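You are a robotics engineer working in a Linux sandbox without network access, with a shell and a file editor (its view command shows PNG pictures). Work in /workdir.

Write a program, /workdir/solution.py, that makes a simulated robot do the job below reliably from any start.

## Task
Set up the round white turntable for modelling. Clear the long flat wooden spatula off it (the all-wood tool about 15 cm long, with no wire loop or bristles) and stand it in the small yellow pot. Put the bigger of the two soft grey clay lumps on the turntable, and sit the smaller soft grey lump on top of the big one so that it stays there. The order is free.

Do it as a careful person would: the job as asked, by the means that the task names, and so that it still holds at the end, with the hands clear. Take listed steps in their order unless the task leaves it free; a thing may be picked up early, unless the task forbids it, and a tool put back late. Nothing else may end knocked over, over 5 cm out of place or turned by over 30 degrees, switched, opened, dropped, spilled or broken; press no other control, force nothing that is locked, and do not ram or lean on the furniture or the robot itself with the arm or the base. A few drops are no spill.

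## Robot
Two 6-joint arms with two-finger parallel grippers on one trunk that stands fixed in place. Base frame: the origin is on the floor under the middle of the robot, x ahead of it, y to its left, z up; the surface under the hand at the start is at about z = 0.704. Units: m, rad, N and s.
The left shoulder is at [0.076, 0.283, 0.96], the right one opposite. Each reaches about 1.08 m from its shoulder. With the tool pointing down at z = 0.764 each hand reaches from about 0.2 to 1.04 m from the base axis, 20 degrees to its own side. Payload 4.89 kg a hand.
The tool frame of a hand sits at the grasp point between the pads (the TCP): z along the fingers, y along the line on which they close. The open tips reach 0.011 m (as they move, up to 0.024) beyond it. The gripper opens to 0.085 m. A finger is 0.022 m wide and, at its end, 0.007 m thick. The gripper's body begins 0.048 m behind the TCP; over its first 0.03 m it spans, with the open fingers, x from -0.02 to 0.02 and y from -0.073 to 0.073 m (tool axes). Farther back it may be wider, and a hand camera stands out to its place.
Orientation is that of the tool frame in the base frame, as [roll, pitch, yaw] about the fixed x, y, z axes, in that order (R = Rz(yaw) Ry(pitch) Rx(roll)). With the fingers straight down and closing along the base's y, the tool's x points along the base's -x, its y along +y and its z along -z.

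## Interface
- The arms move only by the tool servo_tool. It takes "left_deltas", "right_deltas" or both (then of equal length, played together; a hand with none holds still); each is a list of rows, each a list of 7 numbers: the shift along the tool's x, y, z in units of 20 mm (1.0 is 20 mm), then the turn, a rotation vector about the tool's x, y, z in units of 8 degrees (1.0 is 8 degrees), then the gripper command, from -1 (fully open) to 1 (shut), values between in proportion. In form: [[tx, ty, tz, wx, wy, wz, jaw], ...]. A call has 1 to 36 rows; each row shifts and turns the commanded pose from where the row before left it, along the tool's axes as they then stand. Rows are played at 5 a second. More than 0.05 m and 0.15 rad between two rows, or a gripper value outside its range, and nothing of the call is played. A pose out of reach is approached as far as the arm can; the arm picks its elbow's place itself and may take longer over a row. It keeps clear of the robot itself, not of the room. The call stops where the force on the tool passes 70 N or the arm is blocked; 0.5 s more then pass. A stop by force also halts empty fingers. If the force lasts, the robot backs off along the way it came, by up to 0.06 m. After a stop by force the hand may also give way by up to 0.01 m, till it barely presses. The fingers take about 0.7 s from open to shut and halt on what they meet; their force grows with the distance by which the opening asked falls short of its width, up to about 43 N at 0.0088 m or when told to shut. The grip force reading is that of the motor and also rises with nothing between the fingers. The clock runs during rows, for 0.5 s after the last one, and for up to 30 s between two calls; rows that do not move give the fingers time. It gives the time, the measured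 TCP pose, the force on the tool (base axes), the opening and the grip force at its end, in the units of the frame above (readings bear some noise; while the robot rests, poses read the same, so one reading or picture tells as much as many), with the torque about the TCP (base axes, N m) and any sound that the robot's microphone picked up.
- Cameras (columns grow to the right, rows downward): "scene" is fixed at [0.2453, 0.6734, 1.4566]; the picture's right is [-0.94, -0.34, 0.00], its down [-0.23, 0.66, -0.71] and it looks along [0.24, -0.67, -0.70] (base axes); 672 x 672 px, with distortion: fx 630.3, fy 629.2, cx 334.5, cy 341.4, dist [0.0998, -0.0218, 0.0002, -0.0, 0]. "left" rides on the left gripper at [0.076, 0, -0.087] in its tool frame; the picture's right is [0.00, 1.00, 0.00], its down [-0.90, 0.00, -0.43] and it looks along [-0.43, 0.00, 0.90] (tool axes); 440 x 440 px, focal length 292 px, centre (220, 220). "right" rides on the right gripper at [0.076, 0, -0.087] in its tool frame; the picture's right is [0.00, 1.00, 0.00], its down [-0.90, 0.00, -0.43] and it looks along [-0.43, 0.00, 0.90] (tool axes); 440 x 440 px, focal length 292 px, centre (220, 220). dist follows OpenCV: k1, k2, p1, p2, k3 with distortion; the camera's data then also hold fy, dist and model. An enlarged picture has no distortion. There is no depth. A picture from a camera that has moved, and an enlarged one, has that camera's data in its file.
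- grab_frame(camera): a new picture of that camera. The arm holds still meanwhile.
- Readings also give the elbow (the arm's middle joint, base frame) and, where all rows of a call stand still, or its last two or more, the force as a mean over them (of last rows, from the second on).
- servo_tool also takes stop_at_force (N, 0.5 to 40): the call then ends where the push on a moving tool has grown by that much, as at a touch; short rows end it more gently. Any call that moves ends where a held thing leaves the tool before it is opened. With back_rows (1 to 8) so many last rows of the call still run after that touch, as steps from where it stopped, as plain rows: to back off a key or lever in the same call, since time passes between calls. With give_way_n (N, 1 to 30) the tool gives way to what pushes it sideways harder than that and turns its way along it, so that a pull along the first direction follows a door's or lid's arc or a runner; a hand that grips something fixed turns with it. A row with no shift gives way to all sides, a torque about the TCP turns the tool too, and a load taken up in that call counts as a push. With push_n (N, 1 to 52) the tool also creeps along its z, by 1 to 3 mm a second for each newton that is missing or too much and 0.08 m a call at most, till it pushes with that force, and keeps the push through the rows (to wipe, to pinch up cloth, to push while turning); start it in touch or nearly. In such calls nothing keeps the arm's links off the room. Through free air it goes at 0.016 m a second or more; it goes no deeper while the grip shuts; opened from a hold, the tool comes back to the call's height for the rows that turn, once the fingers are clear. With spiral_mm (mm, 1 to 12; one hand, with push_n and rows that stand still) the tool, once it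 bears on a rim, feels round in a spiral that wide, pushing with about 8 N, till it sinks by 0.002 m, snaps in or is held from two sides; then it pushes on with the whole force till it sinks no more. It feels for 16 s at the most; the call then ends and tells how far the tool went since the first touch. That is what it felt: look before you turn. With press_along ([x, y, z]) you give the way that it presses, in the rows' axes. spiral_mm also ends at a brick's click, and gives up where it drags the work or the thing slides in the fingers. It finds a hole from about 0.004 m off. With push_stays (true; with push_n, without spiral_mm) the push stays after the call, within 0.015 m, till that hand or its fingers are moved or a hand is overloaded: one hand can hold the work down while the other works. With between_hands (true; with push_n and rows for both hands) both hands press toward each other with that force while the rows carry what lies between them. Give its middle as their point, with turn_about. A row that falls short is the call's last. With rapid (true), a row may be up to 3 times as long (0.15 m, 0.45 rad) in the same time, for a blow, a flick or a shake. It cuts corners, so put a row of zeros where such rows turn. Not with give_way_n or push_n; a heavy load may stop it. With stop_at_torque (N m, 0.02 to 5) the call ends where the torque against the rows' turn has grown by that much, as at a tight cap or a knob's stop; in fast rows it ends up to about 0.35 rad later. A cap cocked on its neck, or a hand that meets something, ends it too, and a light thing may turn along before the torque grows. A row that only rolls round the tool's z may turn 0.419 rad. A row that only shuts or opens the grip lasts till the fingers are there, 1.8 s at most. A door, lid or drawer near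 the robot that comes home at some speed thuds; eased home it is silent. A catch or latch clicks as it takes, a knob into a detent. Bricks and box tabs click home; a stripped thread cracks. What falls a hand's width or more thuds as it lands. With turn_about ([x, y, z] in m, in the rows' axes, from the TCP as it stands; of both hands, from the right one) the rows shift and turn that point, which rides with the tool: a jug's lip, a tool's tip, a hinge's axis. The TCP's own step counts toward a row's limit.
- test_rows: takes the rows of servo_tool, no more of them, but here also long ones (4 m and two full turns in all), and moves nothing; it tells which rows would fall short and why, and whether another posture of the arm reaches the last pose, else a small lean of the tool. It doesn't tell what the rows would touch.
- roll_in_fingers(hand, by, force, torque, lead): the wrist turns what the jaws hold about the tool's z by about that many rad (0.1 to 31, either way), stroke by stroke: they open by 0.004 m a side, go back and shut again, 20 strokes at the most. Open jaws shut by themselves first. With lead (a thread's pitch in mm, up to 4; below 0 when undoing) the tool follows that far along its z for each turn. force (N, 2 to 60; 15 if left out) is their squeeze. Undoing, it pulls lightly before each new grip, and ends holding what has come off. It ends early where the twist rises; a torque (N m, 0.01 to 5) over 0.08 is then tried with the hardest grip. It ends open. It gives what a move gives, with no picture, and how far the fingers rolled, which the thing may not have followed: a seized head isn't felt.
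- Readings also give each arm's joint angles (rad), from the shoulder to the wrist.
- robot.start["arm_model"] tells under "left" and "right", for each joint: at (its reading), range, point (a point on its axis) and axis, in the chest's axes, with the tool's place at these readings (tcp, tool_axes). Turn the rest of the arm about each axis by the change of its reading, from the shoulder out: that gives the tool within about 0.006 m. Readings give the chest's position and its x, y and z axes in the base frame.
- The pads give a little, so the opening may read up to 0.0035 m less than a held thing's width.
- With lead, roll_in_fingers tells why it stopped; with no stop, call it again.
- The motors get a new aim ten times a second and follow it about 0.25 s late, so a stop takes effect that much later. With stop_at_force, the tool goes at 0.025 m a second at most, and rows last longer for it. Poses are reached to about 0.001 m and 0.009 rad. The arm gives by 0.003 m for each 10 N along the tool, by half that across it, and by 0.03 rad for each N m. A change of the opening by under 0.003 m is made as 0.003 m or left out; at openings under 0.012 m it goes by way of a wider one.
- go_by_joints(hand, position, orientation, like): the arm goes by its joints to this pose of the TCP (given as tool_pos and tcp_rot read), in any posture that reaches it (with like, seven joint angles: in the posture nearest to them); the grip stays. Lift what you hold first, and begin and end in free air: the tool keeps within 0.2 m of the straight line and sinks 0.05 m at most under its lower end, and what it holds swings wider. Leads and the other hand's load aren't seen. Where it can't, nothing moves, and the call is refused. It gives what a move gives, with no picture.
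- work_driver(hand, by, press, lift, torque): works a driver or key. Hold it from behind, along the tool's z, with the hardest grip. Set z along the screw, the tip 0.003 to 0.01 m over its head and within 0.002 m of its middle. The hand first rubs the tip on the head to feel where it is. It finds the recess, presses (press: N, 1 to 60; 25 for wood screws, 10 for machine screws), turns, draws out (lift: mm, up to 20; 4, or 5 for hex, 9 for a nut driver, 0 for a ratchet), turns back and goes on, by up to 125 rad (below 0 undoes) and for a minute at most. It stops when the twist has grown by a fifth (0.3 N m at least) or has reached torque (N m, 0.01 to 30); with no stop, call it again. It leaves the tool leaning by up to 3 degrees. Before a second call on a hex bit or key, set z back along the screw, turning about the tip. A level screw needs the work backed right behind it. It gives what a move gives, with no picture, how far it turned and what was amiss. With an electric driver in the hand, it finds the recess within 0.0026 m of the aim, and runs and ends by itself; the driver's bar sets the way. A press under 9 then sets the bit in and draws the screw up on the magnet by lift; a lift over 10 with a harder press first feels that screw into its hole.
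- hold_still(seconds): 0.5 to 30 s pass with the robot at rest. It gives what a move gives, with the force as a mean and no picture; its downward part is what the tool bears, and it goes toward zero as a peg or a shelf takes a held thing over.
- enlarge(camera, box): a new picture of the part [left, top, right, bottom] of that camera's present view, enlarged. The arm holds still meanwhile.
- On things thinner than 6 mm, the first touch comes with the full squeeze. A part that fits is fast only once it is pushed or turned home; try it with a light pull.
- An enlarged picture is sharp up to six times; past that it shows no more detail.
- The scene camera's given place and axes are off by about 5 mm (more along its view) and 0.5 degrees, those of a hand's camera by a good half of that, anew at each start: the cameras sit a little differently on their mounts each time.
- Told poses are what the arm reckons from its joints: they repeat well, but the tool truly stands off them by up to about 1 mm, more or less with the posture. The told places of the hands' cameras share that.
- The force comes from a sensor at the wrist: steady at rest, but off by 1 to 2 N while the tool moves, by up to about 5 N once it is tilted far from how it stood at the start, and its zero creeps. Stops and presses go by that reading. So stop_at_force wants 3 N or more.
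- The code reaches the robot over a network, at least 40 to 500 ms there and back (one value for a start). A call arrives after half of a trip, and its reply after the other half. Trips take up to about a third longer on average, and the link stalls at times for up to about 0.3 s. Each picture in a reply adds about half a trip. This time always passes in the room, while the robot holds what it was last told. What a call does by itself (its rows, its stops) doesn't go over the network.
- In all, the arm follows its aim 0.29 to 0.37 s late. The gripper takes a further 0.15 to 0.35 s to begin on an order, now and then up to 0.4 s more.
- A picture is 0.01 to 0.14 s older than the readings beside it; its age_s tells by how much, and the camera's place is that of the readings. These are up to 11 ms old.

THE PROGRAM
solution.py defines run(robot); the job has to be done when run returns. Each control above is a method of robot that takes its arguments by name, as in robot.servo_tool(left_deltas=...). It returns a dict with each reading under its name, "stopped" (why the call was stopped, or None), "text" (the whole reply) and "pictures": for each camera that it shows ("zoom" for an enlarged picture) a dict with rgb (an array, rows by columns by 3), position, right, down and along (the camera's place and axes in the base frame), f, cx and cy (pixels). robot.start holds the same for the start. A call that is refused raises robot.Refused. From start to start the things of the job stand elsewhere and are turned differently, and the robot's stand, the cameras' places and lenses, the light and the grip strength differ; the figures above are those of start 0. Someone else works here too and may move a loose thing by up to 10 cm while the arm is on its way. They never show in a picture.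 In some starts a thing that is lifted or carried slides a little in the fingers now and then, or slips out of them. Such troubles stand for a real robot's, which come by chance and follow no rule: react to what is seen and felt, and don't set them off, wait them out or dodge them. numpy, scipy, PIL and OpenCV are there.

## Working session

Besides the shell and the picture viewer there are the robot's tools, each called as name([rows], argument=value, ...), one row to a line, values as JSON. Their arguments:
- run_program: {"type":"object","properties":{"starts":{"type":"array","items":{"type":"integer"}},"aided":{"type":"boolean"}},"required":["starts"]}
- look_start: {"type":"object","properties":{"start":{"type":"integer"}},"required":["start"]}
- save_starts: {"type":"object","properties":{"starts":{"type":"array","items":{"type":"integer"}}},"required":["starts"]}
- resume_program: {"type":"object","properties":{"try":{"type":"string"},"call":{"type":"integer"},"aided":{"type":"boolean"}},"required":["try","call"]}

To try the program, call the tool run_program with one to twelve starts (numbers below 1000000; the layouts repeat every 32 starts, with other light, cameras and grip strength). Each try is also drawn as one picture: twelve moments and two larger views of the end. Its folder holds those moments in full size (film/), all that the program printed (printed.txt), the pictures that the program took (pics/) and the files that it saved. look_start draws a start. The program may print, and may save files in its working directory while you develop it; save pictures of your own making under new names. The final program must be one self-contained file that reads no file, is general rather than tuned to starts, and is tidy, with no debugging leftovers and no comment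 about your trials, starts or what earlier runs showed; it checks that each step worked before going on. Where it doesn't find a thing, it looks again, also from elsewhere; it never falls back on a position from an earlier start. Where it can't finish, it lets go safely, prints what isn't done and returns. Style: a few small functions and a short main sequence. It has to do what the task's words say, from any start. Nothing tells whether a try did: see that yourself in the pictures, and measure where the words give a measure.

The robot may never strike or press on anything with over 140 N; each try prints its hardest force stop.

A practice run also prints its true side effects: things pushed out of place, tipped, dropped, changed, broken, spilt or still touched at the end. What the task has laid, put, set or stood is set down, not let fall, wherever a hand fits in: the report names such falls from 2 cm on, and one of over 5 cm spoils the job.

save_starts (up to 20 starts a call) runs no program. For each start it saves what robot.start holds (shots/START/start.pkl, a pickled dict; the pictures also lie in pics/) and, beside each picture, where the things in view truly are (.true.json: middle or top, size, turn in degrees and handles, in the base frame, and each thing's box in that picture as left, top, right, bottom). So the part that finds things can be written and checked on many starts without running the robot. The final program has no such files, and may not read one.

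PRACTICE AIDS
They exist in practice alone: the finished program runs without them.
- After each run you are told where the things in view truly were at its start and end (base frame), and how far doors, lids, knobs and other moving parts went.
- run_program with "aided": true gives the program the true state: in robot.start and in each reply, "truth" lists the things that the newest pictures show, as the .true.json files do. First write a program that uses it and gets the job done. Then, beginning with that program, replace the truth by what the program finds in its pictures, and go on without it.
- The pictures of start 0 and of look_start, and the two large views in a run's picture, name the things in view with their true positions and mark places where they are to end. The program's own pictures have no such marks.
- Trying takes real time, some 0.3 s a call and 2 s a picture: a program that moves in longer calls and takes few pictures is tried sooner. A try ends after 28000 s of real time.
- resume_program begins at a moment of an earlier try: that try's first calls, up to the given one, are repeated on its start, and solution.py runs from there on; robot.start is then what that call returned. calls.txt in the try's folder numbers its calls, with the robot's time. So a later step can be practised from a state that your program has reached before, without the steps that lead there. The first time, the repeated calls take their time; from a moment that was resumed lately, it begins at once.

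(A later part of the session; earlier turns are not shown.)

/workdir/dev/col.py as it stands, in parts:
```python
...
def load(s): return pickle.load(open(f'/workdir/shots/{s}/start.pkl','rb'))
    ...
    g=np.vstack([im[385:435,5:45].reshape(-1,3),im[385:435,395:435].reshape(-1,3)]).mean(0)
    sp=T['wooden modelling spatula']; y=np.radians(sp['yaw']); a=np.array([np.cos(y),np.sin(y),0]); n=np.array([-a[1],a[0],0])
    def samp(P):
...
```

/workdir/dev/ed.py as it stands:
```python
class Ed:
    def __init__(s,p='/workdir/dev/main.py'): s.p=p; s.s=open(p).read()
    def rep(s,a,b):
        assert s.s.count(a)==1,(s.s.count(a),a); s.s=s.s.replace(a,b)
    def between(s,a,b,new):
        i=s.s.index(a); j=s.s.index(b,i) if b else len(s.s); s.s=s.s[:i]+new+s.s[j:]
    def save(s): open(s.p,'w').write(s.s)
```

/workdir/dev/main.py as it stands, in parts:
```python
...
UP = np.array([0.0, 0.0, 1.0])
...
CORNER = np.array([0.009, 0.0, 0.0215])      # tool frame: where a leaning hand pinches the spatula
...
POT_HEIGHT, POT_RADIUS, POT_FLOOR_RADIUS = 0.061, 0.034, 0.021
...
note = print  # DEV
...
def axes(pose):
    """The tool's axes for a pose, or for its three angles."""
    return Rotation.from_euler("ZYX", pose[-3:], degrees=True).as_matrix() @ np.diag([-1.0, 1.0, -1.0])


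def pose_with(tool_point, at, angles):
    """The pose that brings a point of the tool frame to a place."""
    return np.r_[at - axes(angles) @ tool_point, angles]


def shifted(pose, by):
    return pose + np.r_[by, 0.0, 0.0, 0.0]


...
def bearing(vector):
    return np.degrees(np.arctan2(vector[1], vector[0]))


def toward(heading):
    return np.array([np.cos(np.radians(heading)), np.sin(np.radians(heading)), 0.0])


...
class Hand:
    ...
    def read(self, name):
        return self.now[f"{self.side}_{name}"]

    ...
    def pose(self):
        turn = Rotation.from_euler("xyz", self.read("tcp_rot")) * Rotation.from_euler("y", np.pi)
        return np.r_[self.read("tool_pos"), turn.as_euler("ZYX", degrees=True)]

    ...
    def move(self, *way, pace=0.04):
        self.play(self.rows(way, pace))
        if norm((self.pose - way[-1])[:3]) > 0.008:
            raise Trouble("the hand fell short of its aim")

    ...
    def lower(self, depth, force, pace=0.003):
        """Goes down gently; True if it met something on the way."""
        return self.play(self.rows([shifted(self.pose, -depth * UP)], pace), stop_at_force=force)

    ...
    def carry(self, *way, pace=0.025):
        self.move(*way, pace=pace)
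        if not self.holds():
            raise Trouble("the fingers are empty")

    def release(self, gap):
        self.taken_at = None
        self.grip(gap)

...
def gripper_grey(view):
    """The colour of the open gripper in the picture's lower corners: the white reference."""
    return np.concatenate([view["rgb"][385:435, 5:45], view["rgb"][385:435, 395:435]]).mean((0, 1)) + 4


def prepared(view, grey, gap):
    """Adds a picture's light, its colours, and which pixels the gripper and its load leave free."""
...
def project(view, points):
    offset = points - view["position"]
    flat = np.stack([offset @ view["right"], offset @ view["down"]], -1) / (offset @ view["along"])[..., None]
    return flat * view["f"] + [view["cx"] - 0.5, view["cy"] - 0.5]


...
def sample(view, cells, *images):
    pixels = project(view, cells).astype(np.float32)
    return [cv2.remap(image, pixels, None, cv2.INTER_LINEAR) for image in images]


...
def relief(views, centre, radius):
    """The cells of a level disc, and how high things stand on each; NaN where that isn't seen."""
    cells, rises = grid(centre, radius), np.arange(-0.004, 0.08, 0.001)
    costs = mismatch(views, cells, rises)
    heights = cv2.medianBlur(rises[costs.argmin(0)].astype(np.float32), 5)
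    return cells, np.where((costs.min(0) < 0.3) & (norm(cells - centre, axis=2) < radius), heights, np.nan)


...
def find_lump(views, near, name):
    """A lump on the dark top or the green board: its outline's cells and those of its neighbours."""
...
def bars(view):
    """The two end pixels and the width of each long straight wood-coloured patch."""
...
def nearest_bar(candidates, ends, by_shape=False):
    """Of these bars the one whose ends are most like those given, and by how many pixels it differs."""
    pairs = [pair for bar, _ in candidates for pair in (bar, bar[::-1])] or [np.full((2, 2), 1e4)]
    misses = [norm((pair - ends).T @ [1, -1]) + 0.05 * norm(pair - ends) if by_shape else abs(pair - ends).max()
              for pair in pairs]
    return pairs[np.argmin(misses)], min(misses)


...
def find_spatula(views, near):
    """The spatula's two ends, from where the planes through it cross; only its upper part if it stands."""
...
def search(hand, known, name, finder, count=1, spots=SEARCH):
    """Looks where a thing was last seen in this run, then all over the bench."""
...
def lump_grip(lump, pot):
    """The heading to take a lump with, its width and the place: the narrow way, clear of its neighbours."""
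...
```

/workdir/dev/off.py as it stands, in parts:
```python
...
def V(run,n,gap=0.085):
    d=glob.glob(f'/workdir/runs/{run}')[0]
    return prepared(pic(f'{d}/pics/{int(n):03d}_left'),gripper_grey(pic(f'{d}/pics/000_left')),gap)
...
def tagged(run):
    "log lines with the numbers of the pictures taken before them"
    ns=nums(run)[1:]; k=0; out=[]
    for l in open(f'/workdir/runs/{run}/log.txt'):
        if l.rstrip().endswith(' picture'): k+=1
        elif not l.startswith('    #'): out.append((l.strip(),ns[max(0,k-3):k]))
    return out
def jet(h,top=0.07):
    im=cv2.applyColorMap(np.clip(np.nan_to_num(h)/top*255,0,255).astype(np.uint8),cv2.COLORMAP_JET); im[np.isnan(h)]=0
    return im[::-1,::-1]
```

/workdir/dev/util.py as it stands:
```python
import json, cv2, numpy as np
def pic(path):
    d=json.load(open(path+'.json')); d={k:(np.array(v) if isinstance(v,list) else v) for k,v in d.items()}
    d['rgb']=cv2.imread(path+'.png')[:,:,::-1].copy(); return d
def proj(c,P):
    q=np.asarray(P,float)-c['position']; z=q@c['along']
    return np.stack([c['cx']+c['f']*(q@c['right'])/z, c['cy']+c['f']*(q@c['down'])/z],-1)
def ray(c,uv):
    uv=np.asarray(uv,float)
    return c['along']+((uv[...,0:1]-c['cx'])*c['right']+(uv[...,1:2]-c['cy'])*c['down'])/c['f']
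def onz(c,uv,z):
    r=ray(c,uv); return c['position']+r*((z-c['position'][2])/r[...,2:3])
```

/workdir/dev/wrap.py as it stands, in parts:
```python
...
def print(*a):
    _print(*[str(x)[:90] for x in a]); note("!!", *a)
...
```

View /workdir/dev/v.png

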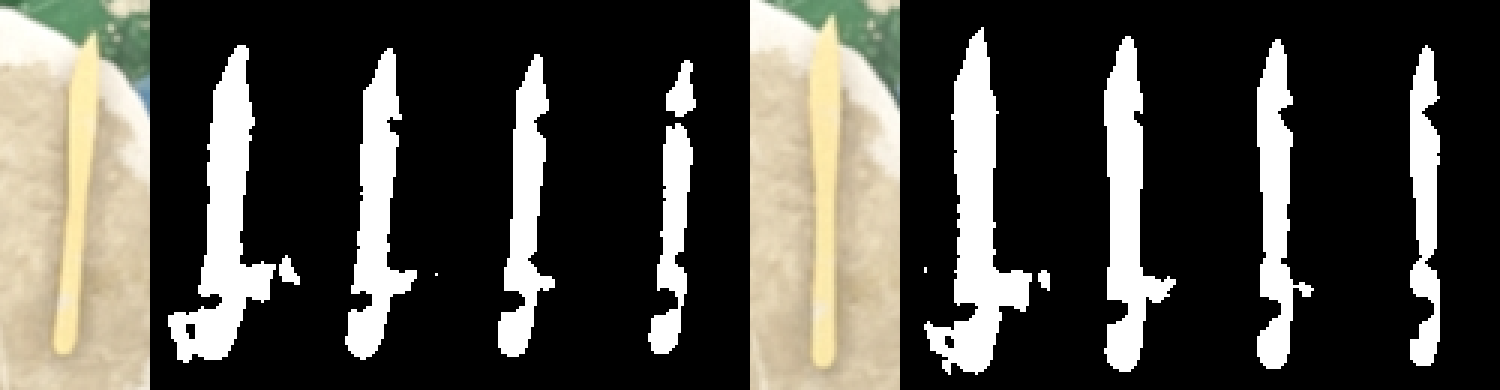

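```bash
cd /workdir && for s in 2 13; do grep -A32 -m1 "^take big" runs/016_start$s/log.txt | grep -v "TRUE\|picture" | sed 's/  */ /g' | cut -c1-120 | sed '/^!!/q'; done; grep "^take big" runs/01[56]*/log.txt | cut -c1-90; grep -A22 -m1 "^take big" runs/016_start16/log.txt | grep -v "TRUE\|picture" | sed 's/  */ /g' | cut -c1-100
```

```text
take big lump 0 0.079 [0.3912 0.0036 0.709 ]
 #477 t503.6 [0.3915, 0.0035, 0.7699] o0.0853 g0.0 F[-0.3, -0.4, -0.7] 
again [ 0.001 -0.0016 -0. ]
 #479 t507.6 [0.3919, 0.0032, 0.7151] o0.0853 g0.0 F[-0.6, -1.1, -0.5] 
 #480 t508.6 [0.391, 0.004, 0.7231] o0.0853 g0.0 F[0.0, -0.9, -0.2] 
 #481 t510.1 [0.3911, 0.0029, 0.7238] o0.0715 g1.9 F[0.0, -2.2, 1.5] 
 #482 t511.2 [0.3913, 0.0038, 0.7231] o0.0715 g2.0 F[-0.3, -3.2, 1.8] 
 #483 t512.5 [0.3914, 0.0034, 0.7243] o0.0676 g4.6 F[-0.3, -3.4, 2.0] 
 #484 t513.5 [0.391, 0.0034, 0.7244] o0.0676 g4.3 F[1.1, -3.6, 2.0] 
 #485 t515.0 [0.3911, 0.0041, 0.7249] o0.064 g6.1 F[-0.8, -2.4, 3.6] 
 #486 t516.1 [0.3912, 0.0038, 0.7251] o0.064 g5.0 F[-0.9, -1.7, 2.8] 
 #487 t517.4 [0.3915, 0.0034, 0.7258] o0.0603 g7.8 F[-1.3, -1.9, 3.9] 
 #488 t519.1 [0.3914, 0.0036, 0.7389] o0.0588 g0.1 F[-0.3, -0.9, -0.1] stopped in row 4 (left hand): the held thing left
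!! big lump: stopped in row 4 (left hand): the held thing left the tool; the commanded pose is now the measured one
take big lump 0 0.079 [0.3907 0.0028 0.71 ]
 #71 t94.4 [0.391, 0.0026, 0.7701] o0.0851 g0.1 F[-1.1, 0.3, 0.4] 
again [ 0.0019 -0.0012 0. ]
 #73 t98.0 [0.3916, 0.0021, 0.7158] o0.0851 g0.1 F[-1.0, 0.4, -0.1] 
 #74 t98.9 [0.39, 0.003, 0.7234] o0.0851 g0.1 F[0.2, 0.8, -0.6] 
 #75 t100.6 [0.3901, 0.0026, 0.7238] o0.0715 g2.0 F[-0.4, -1.3, 1.3] 
 #76 t101.5 [0.3911, 0.0026, 0.7241] o0.0715 g1.4 F[-1.4, -1.1, 0.6] 
 #77 t103.2 [0.3908, 0.0026, 0.7253] o0.0664 g4.8 F[-1.3, -2.8, 2.4] 
 #78 t104.1 [0.3908, 0.0026, 0.7253] o0.0664 g4.5 F[-1.3, -2.7, 2.3] 
 #79 t105.8 [0.391, 0.0041, 0.7242] o0.064 g0.1 F[-0.1, 1.1, -0.1] stopped in row 1 (left hand): the held thing left the
 #80 t106.7 [0.3903, 0.0031, 0.7264] o0.064 g0.2 F[0.1, 0.2, -0.6] 
 #81 t108.0 [0.3904, 0.0031, 0.7268] o0.0596 g3.8 F[0.3, -0.1, 1.0] 
 #82 t108.9 [0.3903, 0.0029, 0.7271] o0.0596 g2.8 F[0.2, -0.3, 0.3] 
 #83 t110.3 [0.3906, 0.0023, 0.7283] o0.0563 g5.5 F[-0.7, 1.8, 1.0] stopped in row 1 (left hand): the held thing left th
 #84 t112.1 [0.3909, 0.0026, 0.728] o0.0548 g0.1 F[-0.7, 0.9, 0.2] stopped in row 1 (left hand): the held thing left the
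 #85 t113.4 [0.3909, 0.0028, 0.7286] o0.0513 g5.4 F[-0.3, 1.5, 2.1] 
 #86 t114.3 [0.3909, 0.0028, 0.7286] o0.0513 g5.9 F[0.1, 1.6, 1.9] 
 #87 t116.1 [0.3911, 0.0028, 0.7282] o0.0484 g0.1 F[0.1, -0.1, -0.1] stopped in row 1 (left hand): the held thing left t
 #88 t117.6 [0.3907, 0.0026, 0.7427] o0.0464 g0.4 F[-1.1, 0.9, -0.4] 
 #89 t119.0 [0.3906, 0.0025, 0.7427] o0.044 g1.6 F[-1.3, -0.1, 0.1] 
 #90 t123.5 [0.7254, 0.0976, 0.8256] o0.0436 g0.0 F[-0.2, 0.2, -0.2] 
 #91 t124.8 [0.7253, 0.0975, 0.8258] o0.0396 g0.1 F[-0.5, 0.3, -0.5] 
!! big lump: the fingers are empty
runs/015_start14/log.txt:take big lump -45 0.0771 [ 0.4947 -0.001   0.703 ]
runs/015_start21/log.txt:take big lump -48 0.0773 [0.4437 0.0489 0.704 ]
runs/015_start3/log.txt:take big lump -45 0.0771 [ 0.4933 -0.05    0.703 ]
runs/015_start8/log.txt:take big lump -45 0.0771 [ 0.4927 -0.0499  0.702 ]
runs/016_start12/log.txt:take big lump -45 0.0785 [ 0.4936 -0.0514  0.704 ]
runs/016_start13/log.txt:take big lump 0 0.079 [0.3907 0.0028 0.71  ]
runs/016_start13/log.txt:take big lump -3 0.0531 [0.3933 0.0024 0.711 ]
runs/016_start15/log.txt:take big lump -45 0.0771 [ 0.4447 -0.0014  0.703 ]
runs/016_start16/log.txt:take big lump -51 0.0784 [ 0.3925 -0.0022  0.709 ]
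runs/016_start2/log.txt:take big lump 0 0.079 [0.3912 0.0036 0.709 ]
runs/016_start2/log.txt:take big lump -6 0.0711 [0.3918 0.0075 0.709 ]
runs/016_start20/log.txt:take big lump -3 0.078 [0.3913 0.0036 0.704 ]
runs/016_start6/log.txt:take big lump -45 0.0785 [0.4444 0.0491 0.704 ]
runs/016_start7/log.txt:take big lump -45 0.0785 [ 0.4442 -0.0012  0.707 ]
take big lump -51 0.0784 [ 0.3925 -0.0022 0.709 ]
 #71 t94.8 [0.3929, -0.002, 0.7701] o0.0852 g0.0 F[1.2, -0.2, 0.2] 
again [ 0.0016 -0.002 0. ]
 #73 t98.5 [0.3928, -0.0018, 0.7154] o0.0852 g0.0 F[0.7, -0.4, 0.7] 
 #74 t99.4 [0.3921, -0.0021, 0.723] o0.0852 g0.0 F[1.0, 0.2, -0.4] 
 #75 t100.7 [0.3922, -0.0022, 0.7237] o0.0716 g3.0 F[0.9, 0.3, 1.5] 
 #76 t101.7 [0.3922, -0.0022, 0.7236] o0.0716 g2.6 F[1.3, 0.1, 1.5] 
 #77 t103.7 [0.3925, -0.002, 0.7242] o0.0684 g4.4 F[0.5, 0.6, 2.5] 
 #78 t104.7 [0.3926, -0.0019, 0.7244] o0.0684 g3.8 F[0.8, 0.3, 1.6] 
 #79 t106.7 [0.3925, -0.0022, 0.725] o0.0648 g6.9 F[2.3, 0.8, 2.7] 
 #80 t107.6 [0.3927, -0.0021, 0.7253] o0.0644 g5.9 F[1.8, 0.9, 1.4] 
 #81 t108.8 [0.3931, -0.0019, 0.7263] o0.0616 g8.4 F[2.2, 1.3, 2.7] 
 #82 t110.3 [0.3929, -0.0022, 0.7407] o0.0608 g6.3 F[0.6, 0.3, -1.9] 
 #83 t114.9 [0.7256, 0.0954, 0.822] o0.0608 g6.4 F[0.5, 0.1, -0.5] 
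 #84 t118.2 [0.7257, 0.0957, 0.8024] o0.0608 g6.1 F[0.3, -0.8, 0.4] stopped in row 14 (left hand): t
 #85 t119.8 [0.7257, 0.0957, 0.8021] o0.0852 g0.1 F[0.8, -0.6, 0.7] 
 #86 t121.9 [0.726, 0.0957, 0.8627] o0.0852 g0.2 F[1.0, -0.6, 1.1] 
 #89 t124.6 [0.6235, 0.0647, 1.1131] o0.0852 g0.0 F[1.0, 0.1, -0.2] 
```

```bash
cd /workdir/dev && cat > t2.py <<'EOF'
from off import *
ims=[]
for r in ['016_start2','016_start13','016_start16','016_start6']:
    l,ns=[(l,n) for l,n in tagged(r) if l.startswith('locate big')][0]
    vs=[V(r,n) for n in ns]
    at=np.array([float(x) for x in l[l.index('[')+1:l.index(']')].split()])
    lump=find_lump(vs,at,'big lump')
    c,h=relief(vs,lump['at'],0.07)
    top=np.dstack(sample(vs[-1],c+0.015*UP,*np.moveaxis(vs[-1]['rgb'][:,:,::-1].copy(),2,0)))[::-1,::-1].copy()
    j=jet(h,0.05).copy()
    hd,w,g=lump_grip(lump,lump['at']+[0,-0.237,0])
    k=4
    top=cv2.resize(top,None,fx=k*.7,fy=k*.7); j=cv2.resize(j,None,fx=k*.7,fy=k*.7)
    P=lambda p:(int((70-(p-lump['at'])[1]*1000)*k*.7),int((70-(p-lump['at'])[0]*1000)*k*.7))
    for im in (top,j):
        for s in (-1,1):
            a=g+s*w/2*toward(hd+90); cv2.line(im,P(a+0.011*toward(hd)),P(a-0.011*toward(hd)),(255,0,255),2)
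        cv2.circle(im,P(lump['at']),3,(0,0,255),-1)
    ims.append(np.vstack([top,j])); print(r,hd,w)
cv2.imwrite('v.png',np.hstack(ims))
EOF
python3 t2.py
```

```text
Traceback (most recent call last):
  File "/workdir/dev/t2.py", line 8, in <module>
    c,h=relief(vs,lump['at'],0.07)
                  ~~~~^^^^^^
TypeError: 'NoneType' object is not subscriptable
```

View /workdir/dev/v.png

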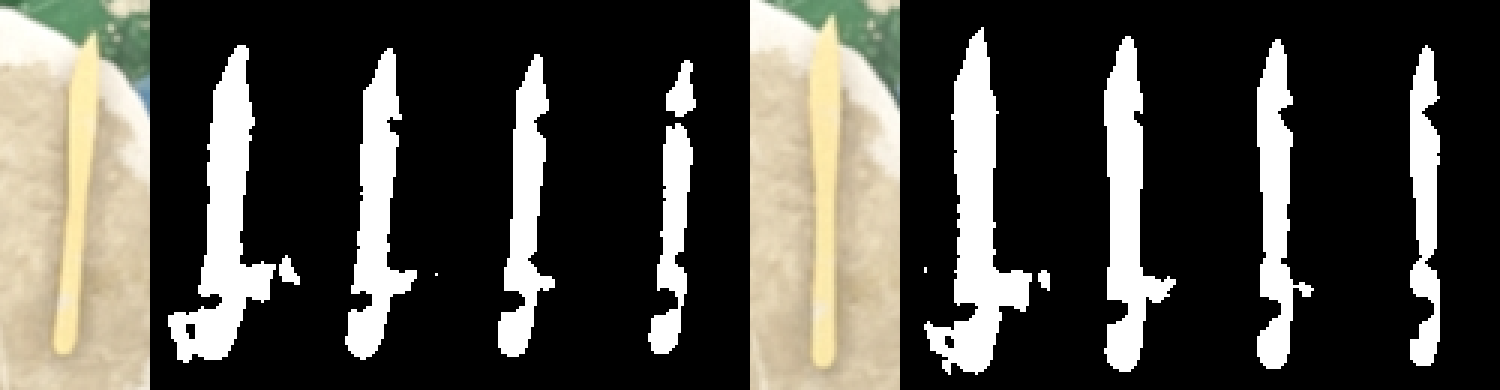

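```bash
cd /workdir/dev && sed -i "s/\['016_start2','016_start13'/['016_start20','016_start13'/" t2.py && python3 t2.py && ls ../runs/016_start2/pics/*_left.png | wc -l; grep -c picture ../runs/016_start2/log.txt
```

```text
016_start20 0 0.07700000000000007
016_start13 0 0.07900000000000007
016_start16 -48 0.0787143504529455
016_start6 -45 0.07848885271170684
375
374
```

View /workdir/dev/v.png

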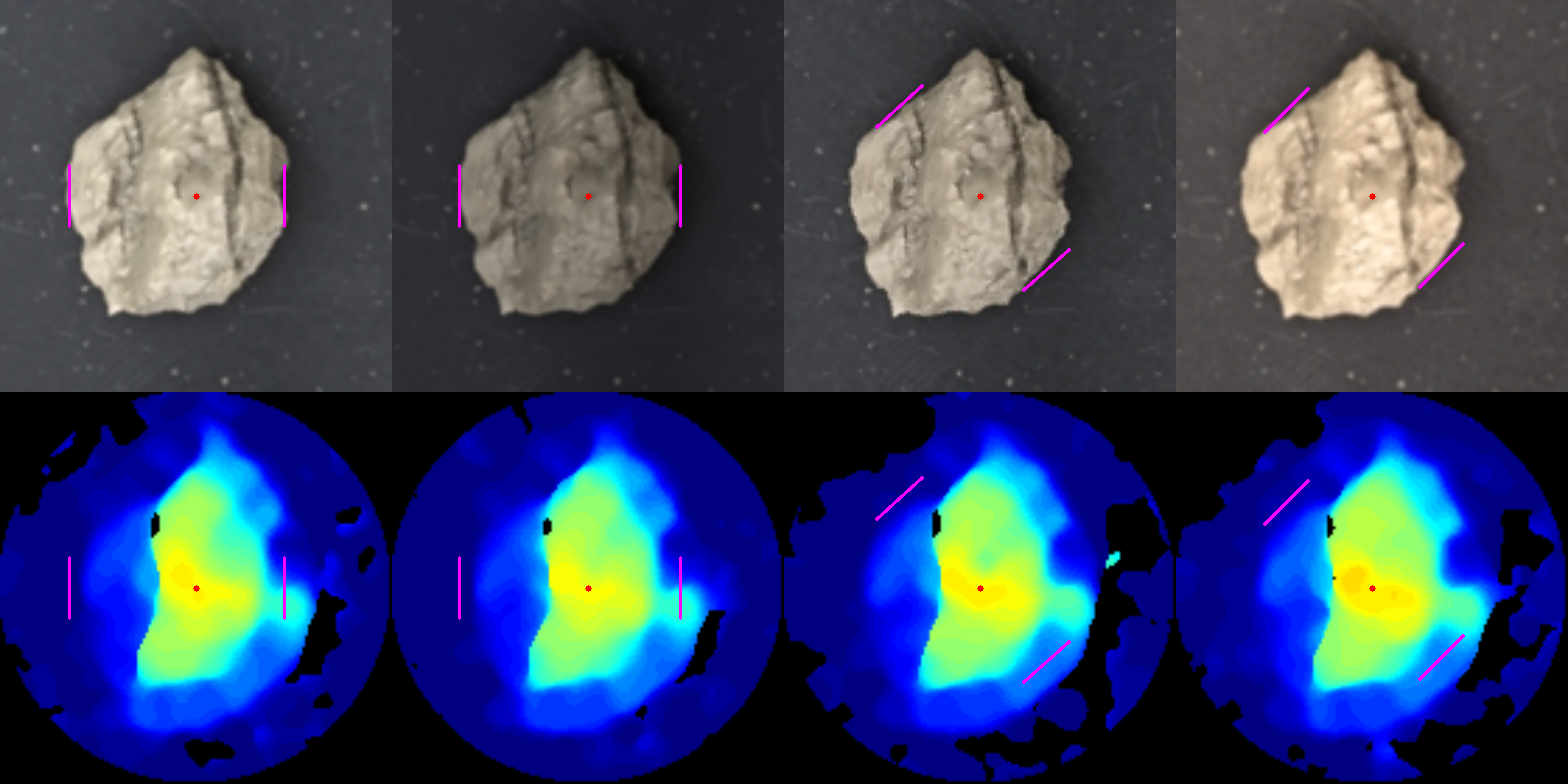

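```bash
cd /workdir && for r in 015_start3 015_start8 015_start14 015_start21 016_start6 016_start7 016_start12 016_start13 016_start15 016_start16 016_start20; do echo "$r: $(sed -n '/^in hand/,/^stands/p' runs/$r/log.txt | sed '/^stands/q' | grep "TRUE" | tail -4 | sed 's/.*TRUE //; s/wooden modelling spatula/S/; s/yellow pinch pot/P/; s/yaw=//; s/tilt=//; s/0\././g' | tr '\n' ';')"; done; sed -n '/^in hand/,/^stands/p' runs/016_start15/log.txt | sed '/^stands/q' | sed 's/  */ /g' | cut -c1-110 | head -22; python3 - <<'EOF'
import json,glob
t=json.load(open(glob.glob('/workdir/shots/0/pics/*scene.true.json')[0]))
t=t if isinstance(t,list) else t.get('things',t)
for x in t:
    if any(k in x['name'] for k in ('pinch pot','spatula')): print({k:v for k,v in x.items() if k!='box'})
EOF
```

```text
015_start3: S [.492, -.299, .784] 74.0 83;S [.488, -.319, .784] 75.0 82;P [.494, -.293, .734] -88.0 0;S [.489, -.322, .783] 77.0 80;
015_start8: S [.492, -.3, .806] 67.0 83;S [.493, -.3, .784] 68.0 82;S [.489, -.32, .784] 71.0 81;P [.494, -.292, .734] -9.0 0;
015_start14: S [.493, -.249, .801] -102.0 81;S [.492, -.249, .783] -103.0 80;S [.488, -.27, .784] -103.0 80;S [.487, -.268, .768] -109.0 50;
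015_start21: S [.444, -.2, .803] 68.0 83;S [.444, -.2, .784] 69.0 82;S [.44, -.22, .784] 73.0 81;P [.445, -.192, .734] -91.0 0;
016_start6: S [.444, -.2, .784] 67.0 84;S [.44, -.221, .785] 68.0 83;P [.445, -.196, .734] -91.0 0;S [.439, -.224, .783] 69.0 80;
016_start7: S [.444, -.25, .784] -107.0 82;S [.44, -.27, .785] -106.0 82;P [.445, -.243, .734] -92.0 0;S [.44, -.271, .783] -111.0 80;
016_start12: S [.493, -.3, .784] 66.0 83;S [.49, -.32, .785] 71.0 82;P [.495, -.294, .734] -9.0 0;S [.49, -.322, .783] 74.0 80;
016_start13: S [.394, -.251, .784] -10.0 83;S [.39, -.271, .784] -10.0 83;P [.395, -.245, .734] -9.0 0;S [.386, -.272, .768] -111.0 50;
016_start15: S [.444, -.249, .799] -106.0 80;S [.443, -.249, .783] -105.0 80;S [.44, -.27, .784] -104.0 80;S [.438, -.267, .768] -11.0 50;
016_start16: S [.394, -.25, .784] -105.0 82;S [.391, -.271, .784] -105.0 82;P [.396, -.244, .734] -91.0 0;S [.39, -.272, .783] -107.0 80;
016_start20: S [.392, -.25, .783] -103.0 81;S [.389, -.27, .785] -103.0 81;P [.394, -.242, .734] -88.0 0;S [.388, -.27, .769] -104.0 50;
in hand [150 324] [26.675 0.095] [-0. 0. 0.3 0.1] 0.39
 #40 t58.4 [0.4463, -0.2313, 0.8797] o0.0126 g26.4 F[1.0, 0.7, 1.6] 
 #40 TRUE wooden modelling spatula [0.443, -0.25, 0.851] yaw=-106.0 tilt=80
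 #41 picture
over pot 324 1.3832154
 #42 t61.6 [0.4469, -0.2307, 0.8288] o0.0126 g27.2 F[1.4, 0.5, 1.9] 
 #42 TRUE wooden modelling spatula [0.444, -0.249, 0.799] yaw=-106.0 tilt=80
 #43 t64.5 [0.4468, -0.2308, 0.8125] o0.0126 g26.7 F[1.8, 0.2, 2.1] stopped in row 11 (left hand): the force o
 #43 TRUE wooden modelling spatula [0.443, -0.249, 0.783] yaw=-105.0 tilt=80
 #44 picture
over pot 324 1.4609962
 #45 t66.8 [0.443, -0.2518, 0.8134] o0.0126 g26.7 F[1.2, 1.3, 1.5] 
 #45 TRUE wooden modelling spatula [0.44, -0.27, 0.784] yaw=-104.0 tilt=80
 #46 t68.2 [0.443, -0.2517, 0.8134] o0.0196 g0.1 F[1.5, 0.9, 1.4] 
 #46 TRUE wooden modelling spatula [0.438, -0.267, 0.768] yaw=-110.0 tilt=50
 #47 t69.6 [0.443, -0.2517, 0.8134] o0.0455 g0.0 F[1.4, 1.2, 1.5] 
 #48 t71.3 [0.4543, -0.1871, 0.8588] o0.0455 g0.0 F[1.2, 1.0, 1.5] 
 #50 t77.7 [0.3699, -0.1219, 0.9693] o0.0851 g0.0 F[0.6, -0.3, 0.9] 
 #51 picture
 #52 t79.4 [0.4759, -0.1037, 0.9685] o0.0851 g0.0 F[0.6, 0.1, 1.4] 
 #53 picture
 #54 t80.9 [0.4269, -0.1417, 0.9824] o0.0851 g0.1 F[1.4, 0.1, 0.8] 
{'name': 'wooden modelling spatula', 'centre': [0.673, 0.165, 0.783], 'size': [0.15, 0.014, 0.006], 'yaw': 68.0, 'tilt': 0, 'foot_top_z': [0.78, 0.786]}
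{'name': 'pinch pot', 'top': [0.395, -0.19, 0.709], 'size': [0.032, 0.032], 'yaw': -90.0}
```

```bash
cd /workdir/dev && cat > t2.py <<'EOF'
from off import *
r='016_start13'
l,ns=[(l,n) for l,n in tagged(r) if '0.9953' in l][0]
v=V(r,ns[-1]); im=v['rgb'][:,:,::-1].copy()
p=project(v,np.array([0.9953,-0.0054,0.716])); cv2.circle(im,tuple(p.astype(int)),30,(0,0,255),1)
l,ns=[(l,n) for l,n in tagged('016_start15') if l.startswith('over pot')][0]
a=V('016_start15',ns[-1])['rgb'][:,:,::-1]
l,ns=[(l,n) for l,n in tagged('016_start15') if l.startswith('stands')][0]
b=V('016_start15',ns[-1])['rgb'][:,:,::-1]
cv2.imwrite('v.png',np.hstack([im,a,b]))
EOF
python3 t2.py
```

```text
(no output)
```

View /workdir/dev/v.png

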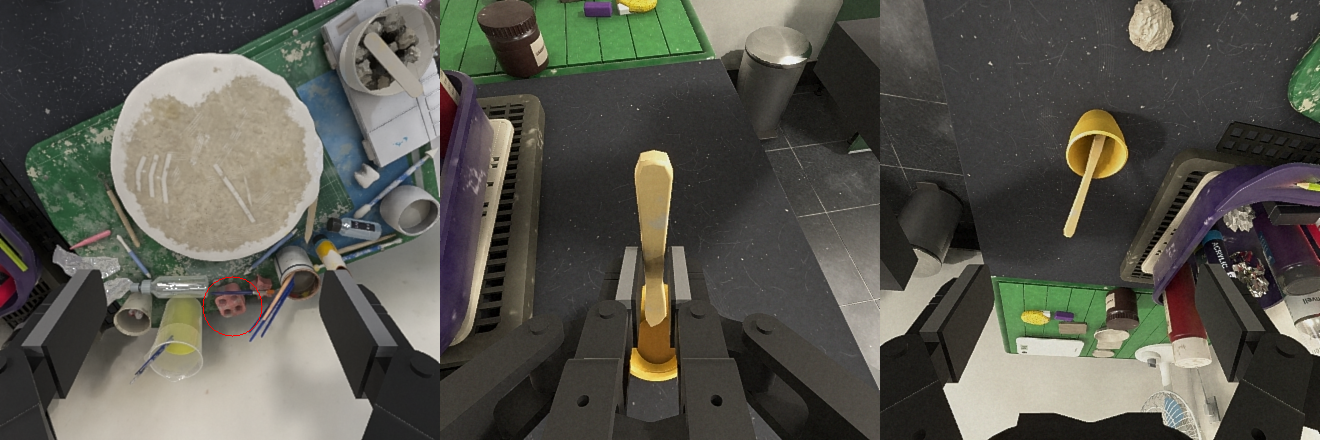

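```bash
cd /workdir && for s in 13 15 20; do grep -n -B1 "^over pot" runs/016_start$s/log.txt | grep picture | tail -1; done; sed -n 42,46p runs/016_start15/calls.txt | cut -c1-120
cat > dev/exp1.py <<'EOF'

def run(robot):
    hand = Hand(robot, "left"); hand.gap = 0.0; hand.taken_at = hand.pose
    heading = 80.0
    hand.carry(shifted(hand.pose, 0.001 * UP - POT_FLOOR_RADIUS * toward(heading)), pace=0.004)
    hand.move(shifted(hand.pose, 0.001 * toward(heading)))
    note("touch", hand.lower(0.006, 3, pace=0.0006))
    hand.release(hand.read("opening") + 0.007)
    hand.release(0.045)
    hand.move(shifted(hand.pose, -0.08 * axes(hand.pose)[:, 2]), pace=0.02)
EOF
cat dev/main.py dev/exp1.py dev/wrap.py > solution.py
```

```text
52-    #44 picture
53-    #44 picture
52-    #44 picture
42 61.6 s servo_tool
43 64.5 s servo_tool
44 64.7 s grab_frame
45 66.8 s servo_tool
46 68.2 s servo_tool
```

resume_program(try="016_start15", call=44, aided=true)

```text
start 15: the program ran to its end; ended at 74 s after 6 calls; force stops 0; side effects: none; picture: runs/017_start15/film.png
truly, at the start (base frame, m): wooden modelling spatula middle [0.797, 0.113, 0.783], turned 87.0 degrees; pinch pot top [0.445, -0.24, 0.709], turned -90.0 degrees; big clay lump middle [0.444, -0.003, 0.715]; middle of the turntable top [0.778, 0.097, 0.78], turned -90.0 degrees; small clay lump middle [0.475, -0.121, 0.714]; crimson paint cap middle [0.64, -0.493, 0.894], turned -90.0 degrees; neon yellow paint cap middle [0.672, -0.417, 0.854], turned -90.0 degrees; fixative spray button middle [0.712, -0.494, 0.902], slid to -0.0 (shut 0.0, open 0.003); frosted can cap middle [0.794, -0.396, 0.901], turned -90.0 degrees; varnish spray button middle [0.794, -0.396, 0.902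], slid to -0.0 (shut 0.0, open 0.003); dark purple paint cap middle [0.735, -0.33, 0.845], turned -90.0 degrees; blue paint tube middle [0.64, -0.356, 0.813], turned -98.0 degrees; neon yellow paint bottle middle [0.672, -0.417, 0.8], turned -90.0 degrees; neon pink paint cap middle [0.791, -0.296, 0.858], turned -90.0 degrees; crimson paint bottle middle [0.64, -0.493, 0.821], turned -90.0 degrees; glue cap middle [0.748, -0.268, 0.825], turned -90.0 degrees
truly, at the end (base frame, m): wooden modelling spatula middle [0.44, -0.268, 0.783], turned -104.0 degrees; pinch pot top [0.445, -0.24, 0.709], turned -89.0 degrees; big clay lump middle [0.444, -0.003, 0.715]; middle of the turntable top [0.778, 0.097, 0.78], turned -90.0 degrees; small clay lump middle [0.475, -0.121, 0.714]; yellow pinch pot middle [0.445, -0.24, 0.734], turned -89.0 degrees; white tissue ball middle [0.645, -0.292, 0.77], turned -90.0 degrees; blue paint tube middle [0.64, -0.356, 0.813], turned -98.0 degrees; black pastel box middle [0.698, -0.263, 0.77], turned -78.0 degrees; lime pencil middle [0.715, -0.21, 0.803], turned 0.0 degrees; blue tube's cap middle [0.64, -0.356, 0.752], turned -98.0 degrees; glue cap middle [0.748, -0.268, 0.825], turned -90.0 degrees; small glue bottle middle [0.748, -0.268, 0.782], turned -90.0 degrees; dark purple paint cap middle [0.735, -0.33, 0.845], turned -90.0 degrees; neon yellow paint cap middle [0.672, -0.417, 0.854], turned -90.0 degrees; dark purple paint bottle middle [0.735, -0.33, 0.794], turned -90.0 degrees
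truly, parts that move: fixative spray button slides from 0 (shut) to 3 (open) mm: -0 at the start, -0 to -0 on the way, -0 at the end; varnish spray button slides from 0 (shut) to 3 (open) mm: -0 at the start, -0 to -0 on the way, -0 at the end; turntable plate turns from 0 (shut) to 360 (open) degrees: -0 at the start, -0.5 to -0 on the way, -0.5 at the end
```

resume_program(try="016_start13", call=44, aided=true)

```text
start 13: the program ran to its end; ended at 70 s after 6 calls; force stops 0; side effects: none; picture: runs/018_start13/film.png
truly, at the start (base frame, m): wooden modelling spatula middle [0.694, 0.049, 0.783], turned 152.0 degrees; pinch pot top [0.395, -0.24, 0.709], turned -90.0 degrees; big clay lump middle [0.394, -0.003, 0.715]; middle of the turntable top [0.728, 0.097, 0.78], turned -90.0 degrees; small clay lump middle [0.425, -0.121, 0.714]; neon yellow paint cap middle [0.622, -0.417, 0.854], turned -90.0 degrees; dark purple paint cap middle [0.685, -0.33, 0.845], turned -90.0 degrees; blue paint tube middle [0.59, -0.356, 0.813], turned -98.0 degrees; crimson paint cap middle [0.59, -0.493, 0.894], turned -90.0 degrees; frosted can cap middle [0.744, -0.396, 0.901], turned -90.0 degrees; varnish spray button middle [0.744, -0.396, 0.902], slid to -0.0 (shut 0.0, open 0.003); neon yellow paint bottle middle [0.622, -0.417, 0.8], turned -90.0 degrees; glue cap middle [0.698, -0.268, 0.825], turned -90.0 degrees; neon pink paint cap middle [0.741, -0.296, 0.858], turned -90.0 degrees; white tissue ball middle [0.595, -0.292, 0.77], turned -90.0 degrees; dark purple paint bottle middle [0.685, -0.33, 0.794], turned -90.0 degrees
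truly, at the end (base frame, m): wooden modelling spatula middle [0.387, -0.272, 0.768], turned -111.0 degrees; pinch pot top [0.395, -0.246, 0.709], turned -90.0 degrees; big clay lump middle [0.394, -0.003, 0.715]; middle of the turntable top [0.728, 0.097, 0.78], turned -90.0 degrees; yellow pinch pot middle [0.395, -0.246, 0.734], turned -90.0 degrees; white tissue ball middle [0.595, -0.292, 0.77], turned -90.0 degrees; blue paint tube middle [0.59, -0.356, 0.813], turned -98.0 degrees; black pastel box middle [0.648, -0.263, 0.77], turned -78.0 degrees; lime pencil middle [0.665, -0.21, 0.803], turned 0.0 degrees; blue tube's cap middle [0.59, -0.356, 0.752], turned -98.0 degrees; glue cap middle [0.698, -0.268, 0.825], turned -90.0 degrees; small glue bottle middle [0.698, -0.268, 0.782], turned -90.0 degrees; dark purple paint cap middle [0.685, -0.33, 0.845], turned -90.0 degrees; neon yellow paint cap middle [0.622, -0.417, 0.854], turned -90.0 degrees; crimson paint cap middle [0.59, -0.493, 0.894], turned -90.0 degrees; dark purple paint bottle middle [0.685, -0.33, 0.794], turned -90.0 degrees
truly, parts that move: varnish spray button slides from 0 (shut) to 3 (open) mm: -0 at the start, -0 to -0 on the way, -0 at the end; turntable plate turns from 0 (shut) to 360 (open) degrees: -0 at the start, -0 to 0.1 on the way, 0.1 at the end
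```

```bash
cd /workdir && dev/lg 018_start13 | head; cat > dev/exp1.py <<'EOF'

def run(robot):
    hand = Hand(robot, "left"); hand.gap = 0.0; hand.taken_at = hand.pose
    heading = 80.0
    pitch, tip = 24.3, CORNER + 0.099 * np.array([-np.cos(np.radians(24.3)), 0, np.sin(np.radians(24.3))])
    foot = hand.pose[:3] + axes(hand.pose) @ tip + 0.002 * UP
    hand.carry(pose_with(tip, foot, hand.pose[3:] - [0, 3, 0]))
    hand.carry(shifted(hand.pose, -0.019 * toward(heading)), pace=0.004)
    hand.move(shifted(hand.pose, 0.001 * toward(heading)))
    note("touch", hand.lower(0.006, 3, pace=0.0006))
    hand.release(hand.read("opening") + 0.007)
    hand.release(0.045)
    hand.move(shifted(hand.pose, -0.08 * axes(hand.pose)[:, 2]), pace=0.02)
EOF
cat dev/main.py dev/exp1.py dev/wrap.py > solution.py
```

```text
 #1 T spatula [0.39, -0.272, 0.785] yaw=-100.0 tilt=83
 #1 T big lump [0.394, -0.003, 0.715] top_z=0.736
 #1 T small lump [0.425, -0.121, 0.714] top_z=0.73
 #1 T yellow pinch pot [0.395, -0.246, 0.734] yaw=-90.0 tilt=0
 #2 T spatula [0.391, -0.27, 0.785] yaw=-100.0 tilt=83
touch True
 #4 T spatula [0.387, -0.272, 0.768] yaw=-111.0 tilt=50
```

resume_program(try="016_start13", call=44, aided=true)

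```text
start 13: the program ran to its end; ended at 71 s after 7 calls; force stops 0; side effects: none; picture: runs/019_start13/film.png
truly, at the start (base frame, m): wooden modelling spatula middle [0.694, 0.049, 0.783], turned 152.0 degrees; pinch pot top [0.395, -0.24, 0.709], turned -90.0 degrees; big clay lump middle [0.394, -0.003, 0.715]; middle of the turntable top [0.728, 0.097, 0.78], turned -90.0 degrees; small clay lump middle [0.425, -0.121, 0.714]; neon yellow paint cap middle [0.622, -0.417, 0.854], turned -90.0 degrees; dark purple paint cap middle [0.685, -0.33, 0.845], turned -90.0 degrees; blue paint tube middle [0.59, -0.356, 0.813], turned -98.0 degrees; crimson paint cap middle [0.59, -0.493, 0.894], turned -90.0 degrees; frosted can cap middle [0.744, -0.396, 0.901], turned -90.0 degrees; varnish spray button middle [0.744, -0.396, 0.902], slid to -0.0 (shut 0.0, open 0.003); neon yellow paint bottle middle [0.622, -0.417, 0.8], turned -90.0 degrees; glue cap middle [0.698, -0.268, 0.825], turned -90.0 degrees; neon pink paint cap middle [0.741, -0.296, 0.858], turned -90.0 degrees; white tissue ball middle [0.595, -0.292, 0.77], turned -90.0 degrees; dark purple paint bottle middle [0.685, -0.33, 0.794], turned -90.0 degrees
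truly, at the end (base frame, m): wooden modelling spatula middle [0.39, -0.273, 0.783], turned -104.0 degrees; pinch pot top [0.394, -0.244, 0.709], turned -90.0 degrees; big clay lump middle [0.394, -0.003, 0.715]; middle of the turntable top [0.728, 0.097, 0.78], turned -90.0 degrees; small clay lump middle [0.425, -0.121, 0.714]; yellow pinch pot middle [0.394, -0.244, 0.734], turned -90.0 degrees; white tissue ball middle [0.595, -0.292, 0.77], turned -90.0 degrees; blue paint tube middle [0.59, -0.356, 0.813], turned -98.0 degrees; black pastel box middle [0.648, -0.263, 0.77], turned -78.0 degrees; lime pencil middle [0.665, -0.21, 0.803], turned 0.0 degrees; blue tube's cap middle [0.59, -0.356, 0.752], turned -98.0 degrees; glue cap middle [0.698, -0.268, 0.825], turned -90.0 degrees; dark purple paint cap middle [0.685, -0.33, 0.845], turned -90.0 degrees; neon yellow paint cap middle [0.622, -0.417, 0.854], turned -90.0 degrees; small glue bottle middle [0.698, -0.268, 0.782], turned -90.0 degrees; crimson paint cap middle [0.59, -0.493, 0.894], turned -90.0 degrees
truly, parts that move: varnish spray button slides from 0 (shut) to 3 (open) mm: -0 at the start, -0 to -0 on the way, -0 at the end
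```

```bash
cd /workdir/dev && cat > t3.py <<'EOF'
from ed import Ed
e=Ed()
e.rep("heading, lean = 80.0, 8.0","heading, lean = 80.0, 10.5")
e.rep("0.061, 0.034, 0.021","0.061, 0.034, 0.019")
e.rep('''    hand.carry(shifted(hand.pose, 0.001 * UP - POT_FLOOR_RADIUS * toward(heading)), pace=0.004)
''','''    at_wall = shifted(hand.pose, 0.0015 * UP - POT_FLOOR_RADIUS * toward(heading))
    hand.carry(at_wall, pace=0.004)
    hand.move(shifted(hand.pose, 0.001 * toward(heading)))
    hand.lower(0.006, 3, pace=0.0006)
''')
e.between('def bars(view):','def nearest_bar(','''def bars(view):
    """The two end pixels and the width of each long straight wood-coloured patch."""
    light, warmth = view["light"], view["warmth"]
    plain = (view["free"] > 0) & (light > 60) & (warmth > 0.1) & ~ndi.binary_dilation(warmth > 0.9, iterations=6)
    glow = warmth + 0.7 * np.log(light / np.median(light[plain & (warmth > 0.1)]))  # wood is also brighter than clay
    found = []
    for image, least in product((warmth, glow), np.arange(0.15, 0.65, 0.025)):
        labels, _ = ndi.label(ndi.binary_opening(plain & (image > least)))
        for label in np.flatnonzero(np.bincount(labels.ravel())[1:] > 200) + 1:
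            pixels = np.argwhere(labels == label)[:, ::-1]
            middle = pixels.mean(0)
            along, across = np.linalg.eigh(np.cov(pixels.T))[1].T[::-1]
            spread, span = (pixels - middle) @ along, np.ptp((pixels - middle) @ across)
            width = len(pixels) / np.ptp(spread)
            if 4.5 < np.ptp(spread) / width < 30 and span < 1.6 * width:
                found.append((middle + np.outer([spread.min(), spread.max()], along), width))
    return found


''')
e.rep("from contextlib import suppress\n","from contextlib import suppress\nfrom itertools import product\n")
e.save()
EOF
python3 t3.py
cat > spat.py <<'EOF'
from off import *
import re,sys,os,pickle
from multiprocessing import Pool
def cases():
    out=[]
    for f in sorted(glob.glob('/workdir/runs/0*/log.txt')):
        r=f.split('/')[-2]
        if int(r[:3])<12: continue
        txt=open(f).read()
        m=re.search(r'TRUE wooden modelling spatula (\[.*?\]) yaw=(\S+)',txt)
        t=[(l,n) for l,n in tagged(r) if l.startswith('search spatula')]
        if m and t and len(t[0][1])==3: out.append((r,t[0][1],np.array(eval(m.group(1))),float(m.group(2))))
    return out
def load(r,n,gain):
    d=f'/workdir/runs/{r}'
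    def g(p):
        p=dict(p); p['rgb']=np.clip(p['rgb']*gain,0,255).astype(np.uint8); return p
    return prepared(g(pic(f'{d}/pics/{n:03d}_left')),gripper_grey(g(pic(f'{d}/pics/000_left'))),0.085)
def one(c):
    r,ns,at,yaw=c; s=r+': '
    for gain in (0.6,1,1.1,1.2):
        t=time.time(); sp=find_spatula([load(r,n,gain) for n in ns],at)
        if not sp: s+='  NONE              '; continue
        d=sp['ends'][1]-sp['ends'][0]; e=sp['at']-at
        s+=f" |{e@toward(yaw)*1e3:5.1f}{e@toward(yaw+90)*1e3:5.1f}{e[2]*1e3:5.1f} L{norm(d)*1e3:4.0f} {(bearing(d)-yaw+90)%180-90:4.1f}"+('S' if sp['stands'] else '')
    return s+f' {time.time()-t:.1f}s'
if __name__=='__main__':
    cs={c[0].split('_')[1]:c for c in cases()}
    for s in Pool(4).map(one,list(cs.values())): print(s)
EOF
python3 spat.py
```

```text
015_start14:  | -3.4  1.3 -2.1 L 144  0.6 | -3.2  1.3 -2.3 L 145  0.7 | -3.4  1.5 -2.1 L 145  0.5 | -3.3  1.1 -1.8 L 144  0.8 1.4s
015_start21:  | -0.3 -3.3 -1.1 L 147  0.6 | -0.2 -3.3 -1.4 L 147  0.6 | -0.8 -3.3 -1.0 L 148  0.6 | -0.2 -3.1 -0.9 L 147  0.6 1.4s
015_start3:  |  1.9 -2.0 -0.6 L 146  0.7 |  0.9 -2.0  1.1 L 145  0.7 |  0.9 -2.0  1.1 L 145  0.7 |  1.2 -1.9  1.1 L 145  0.6 1.4s
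015_start8:  | -1.1  3.7 -2.0 L 144  2.0 | -1.1  3.5 -2.3 L 145  2.2 | -1.0  3.6 -2.2 L 145  2.1 | -1.0  3.6 -2.5 L 145  2.0 1.3s
016_start12:  |  2.5  3.0  1.8 L 144  0.8 |  2.2  3.0  1.7 L 145  0.8 |  2.3  3.0  1.7 L 145  0.8 |  3.2  3.0  1.6 L 144  0.7 1.4s
016_start13:  |  5.5  5.2  3.2 L 147  0.4 |  6.0  4.9  7.1 L 146  0.1 |  5.5  5.3  3.4 L 147  0.3 |  5.4  5.3  3.5 L 147  0.3 1.4s
016_start15:  | -1.6  2.4  6.8 L 144  0.7 | -1.5  2.5  7.2 L 144  0.6 | -1.6 -0.1 -2.4 L 148 -0.0  NONE               1.3s
016_start16:  | -0.1  3.1  6.2 L 144  0.4 | -0.3  3.6  9.2 L 144  0.6 | -0.5  3.9 11.0 L 144  0.8  NONE               1.4s
016_start2:  | -2.0  6.7  6.9 L 144  0.5 | -2.3  6.6  6.7 L 144  0.5 | -1.2  6.6  6.5 L 142  0.4  NONE               1.4s
016_start20:  |  4.5 -0.1 -1.5 L 144  0.5 |  4.7 -0.0 -0.2 L 143  0.5 |  4.4 -0.2 -3.5 L 142  0.2  NONE               1.2s
016_start6:  |  3.2 -0.2  0.6 L 148  0.3 |  3.4 -0.2  0.4 L 147  0.4 |  3.5 -0.2  0.8 L 147  0.4  NONE               1.2s
016_start7:  |  3.7  4.4  3.5 L 146  1.0 |  3.8  4.5  3.5 L 145  1.1 |  3.5  4.4  3.3 L 145  1.2 |  2.6  5.0  1.7 L 148  2.1 1.1s
```

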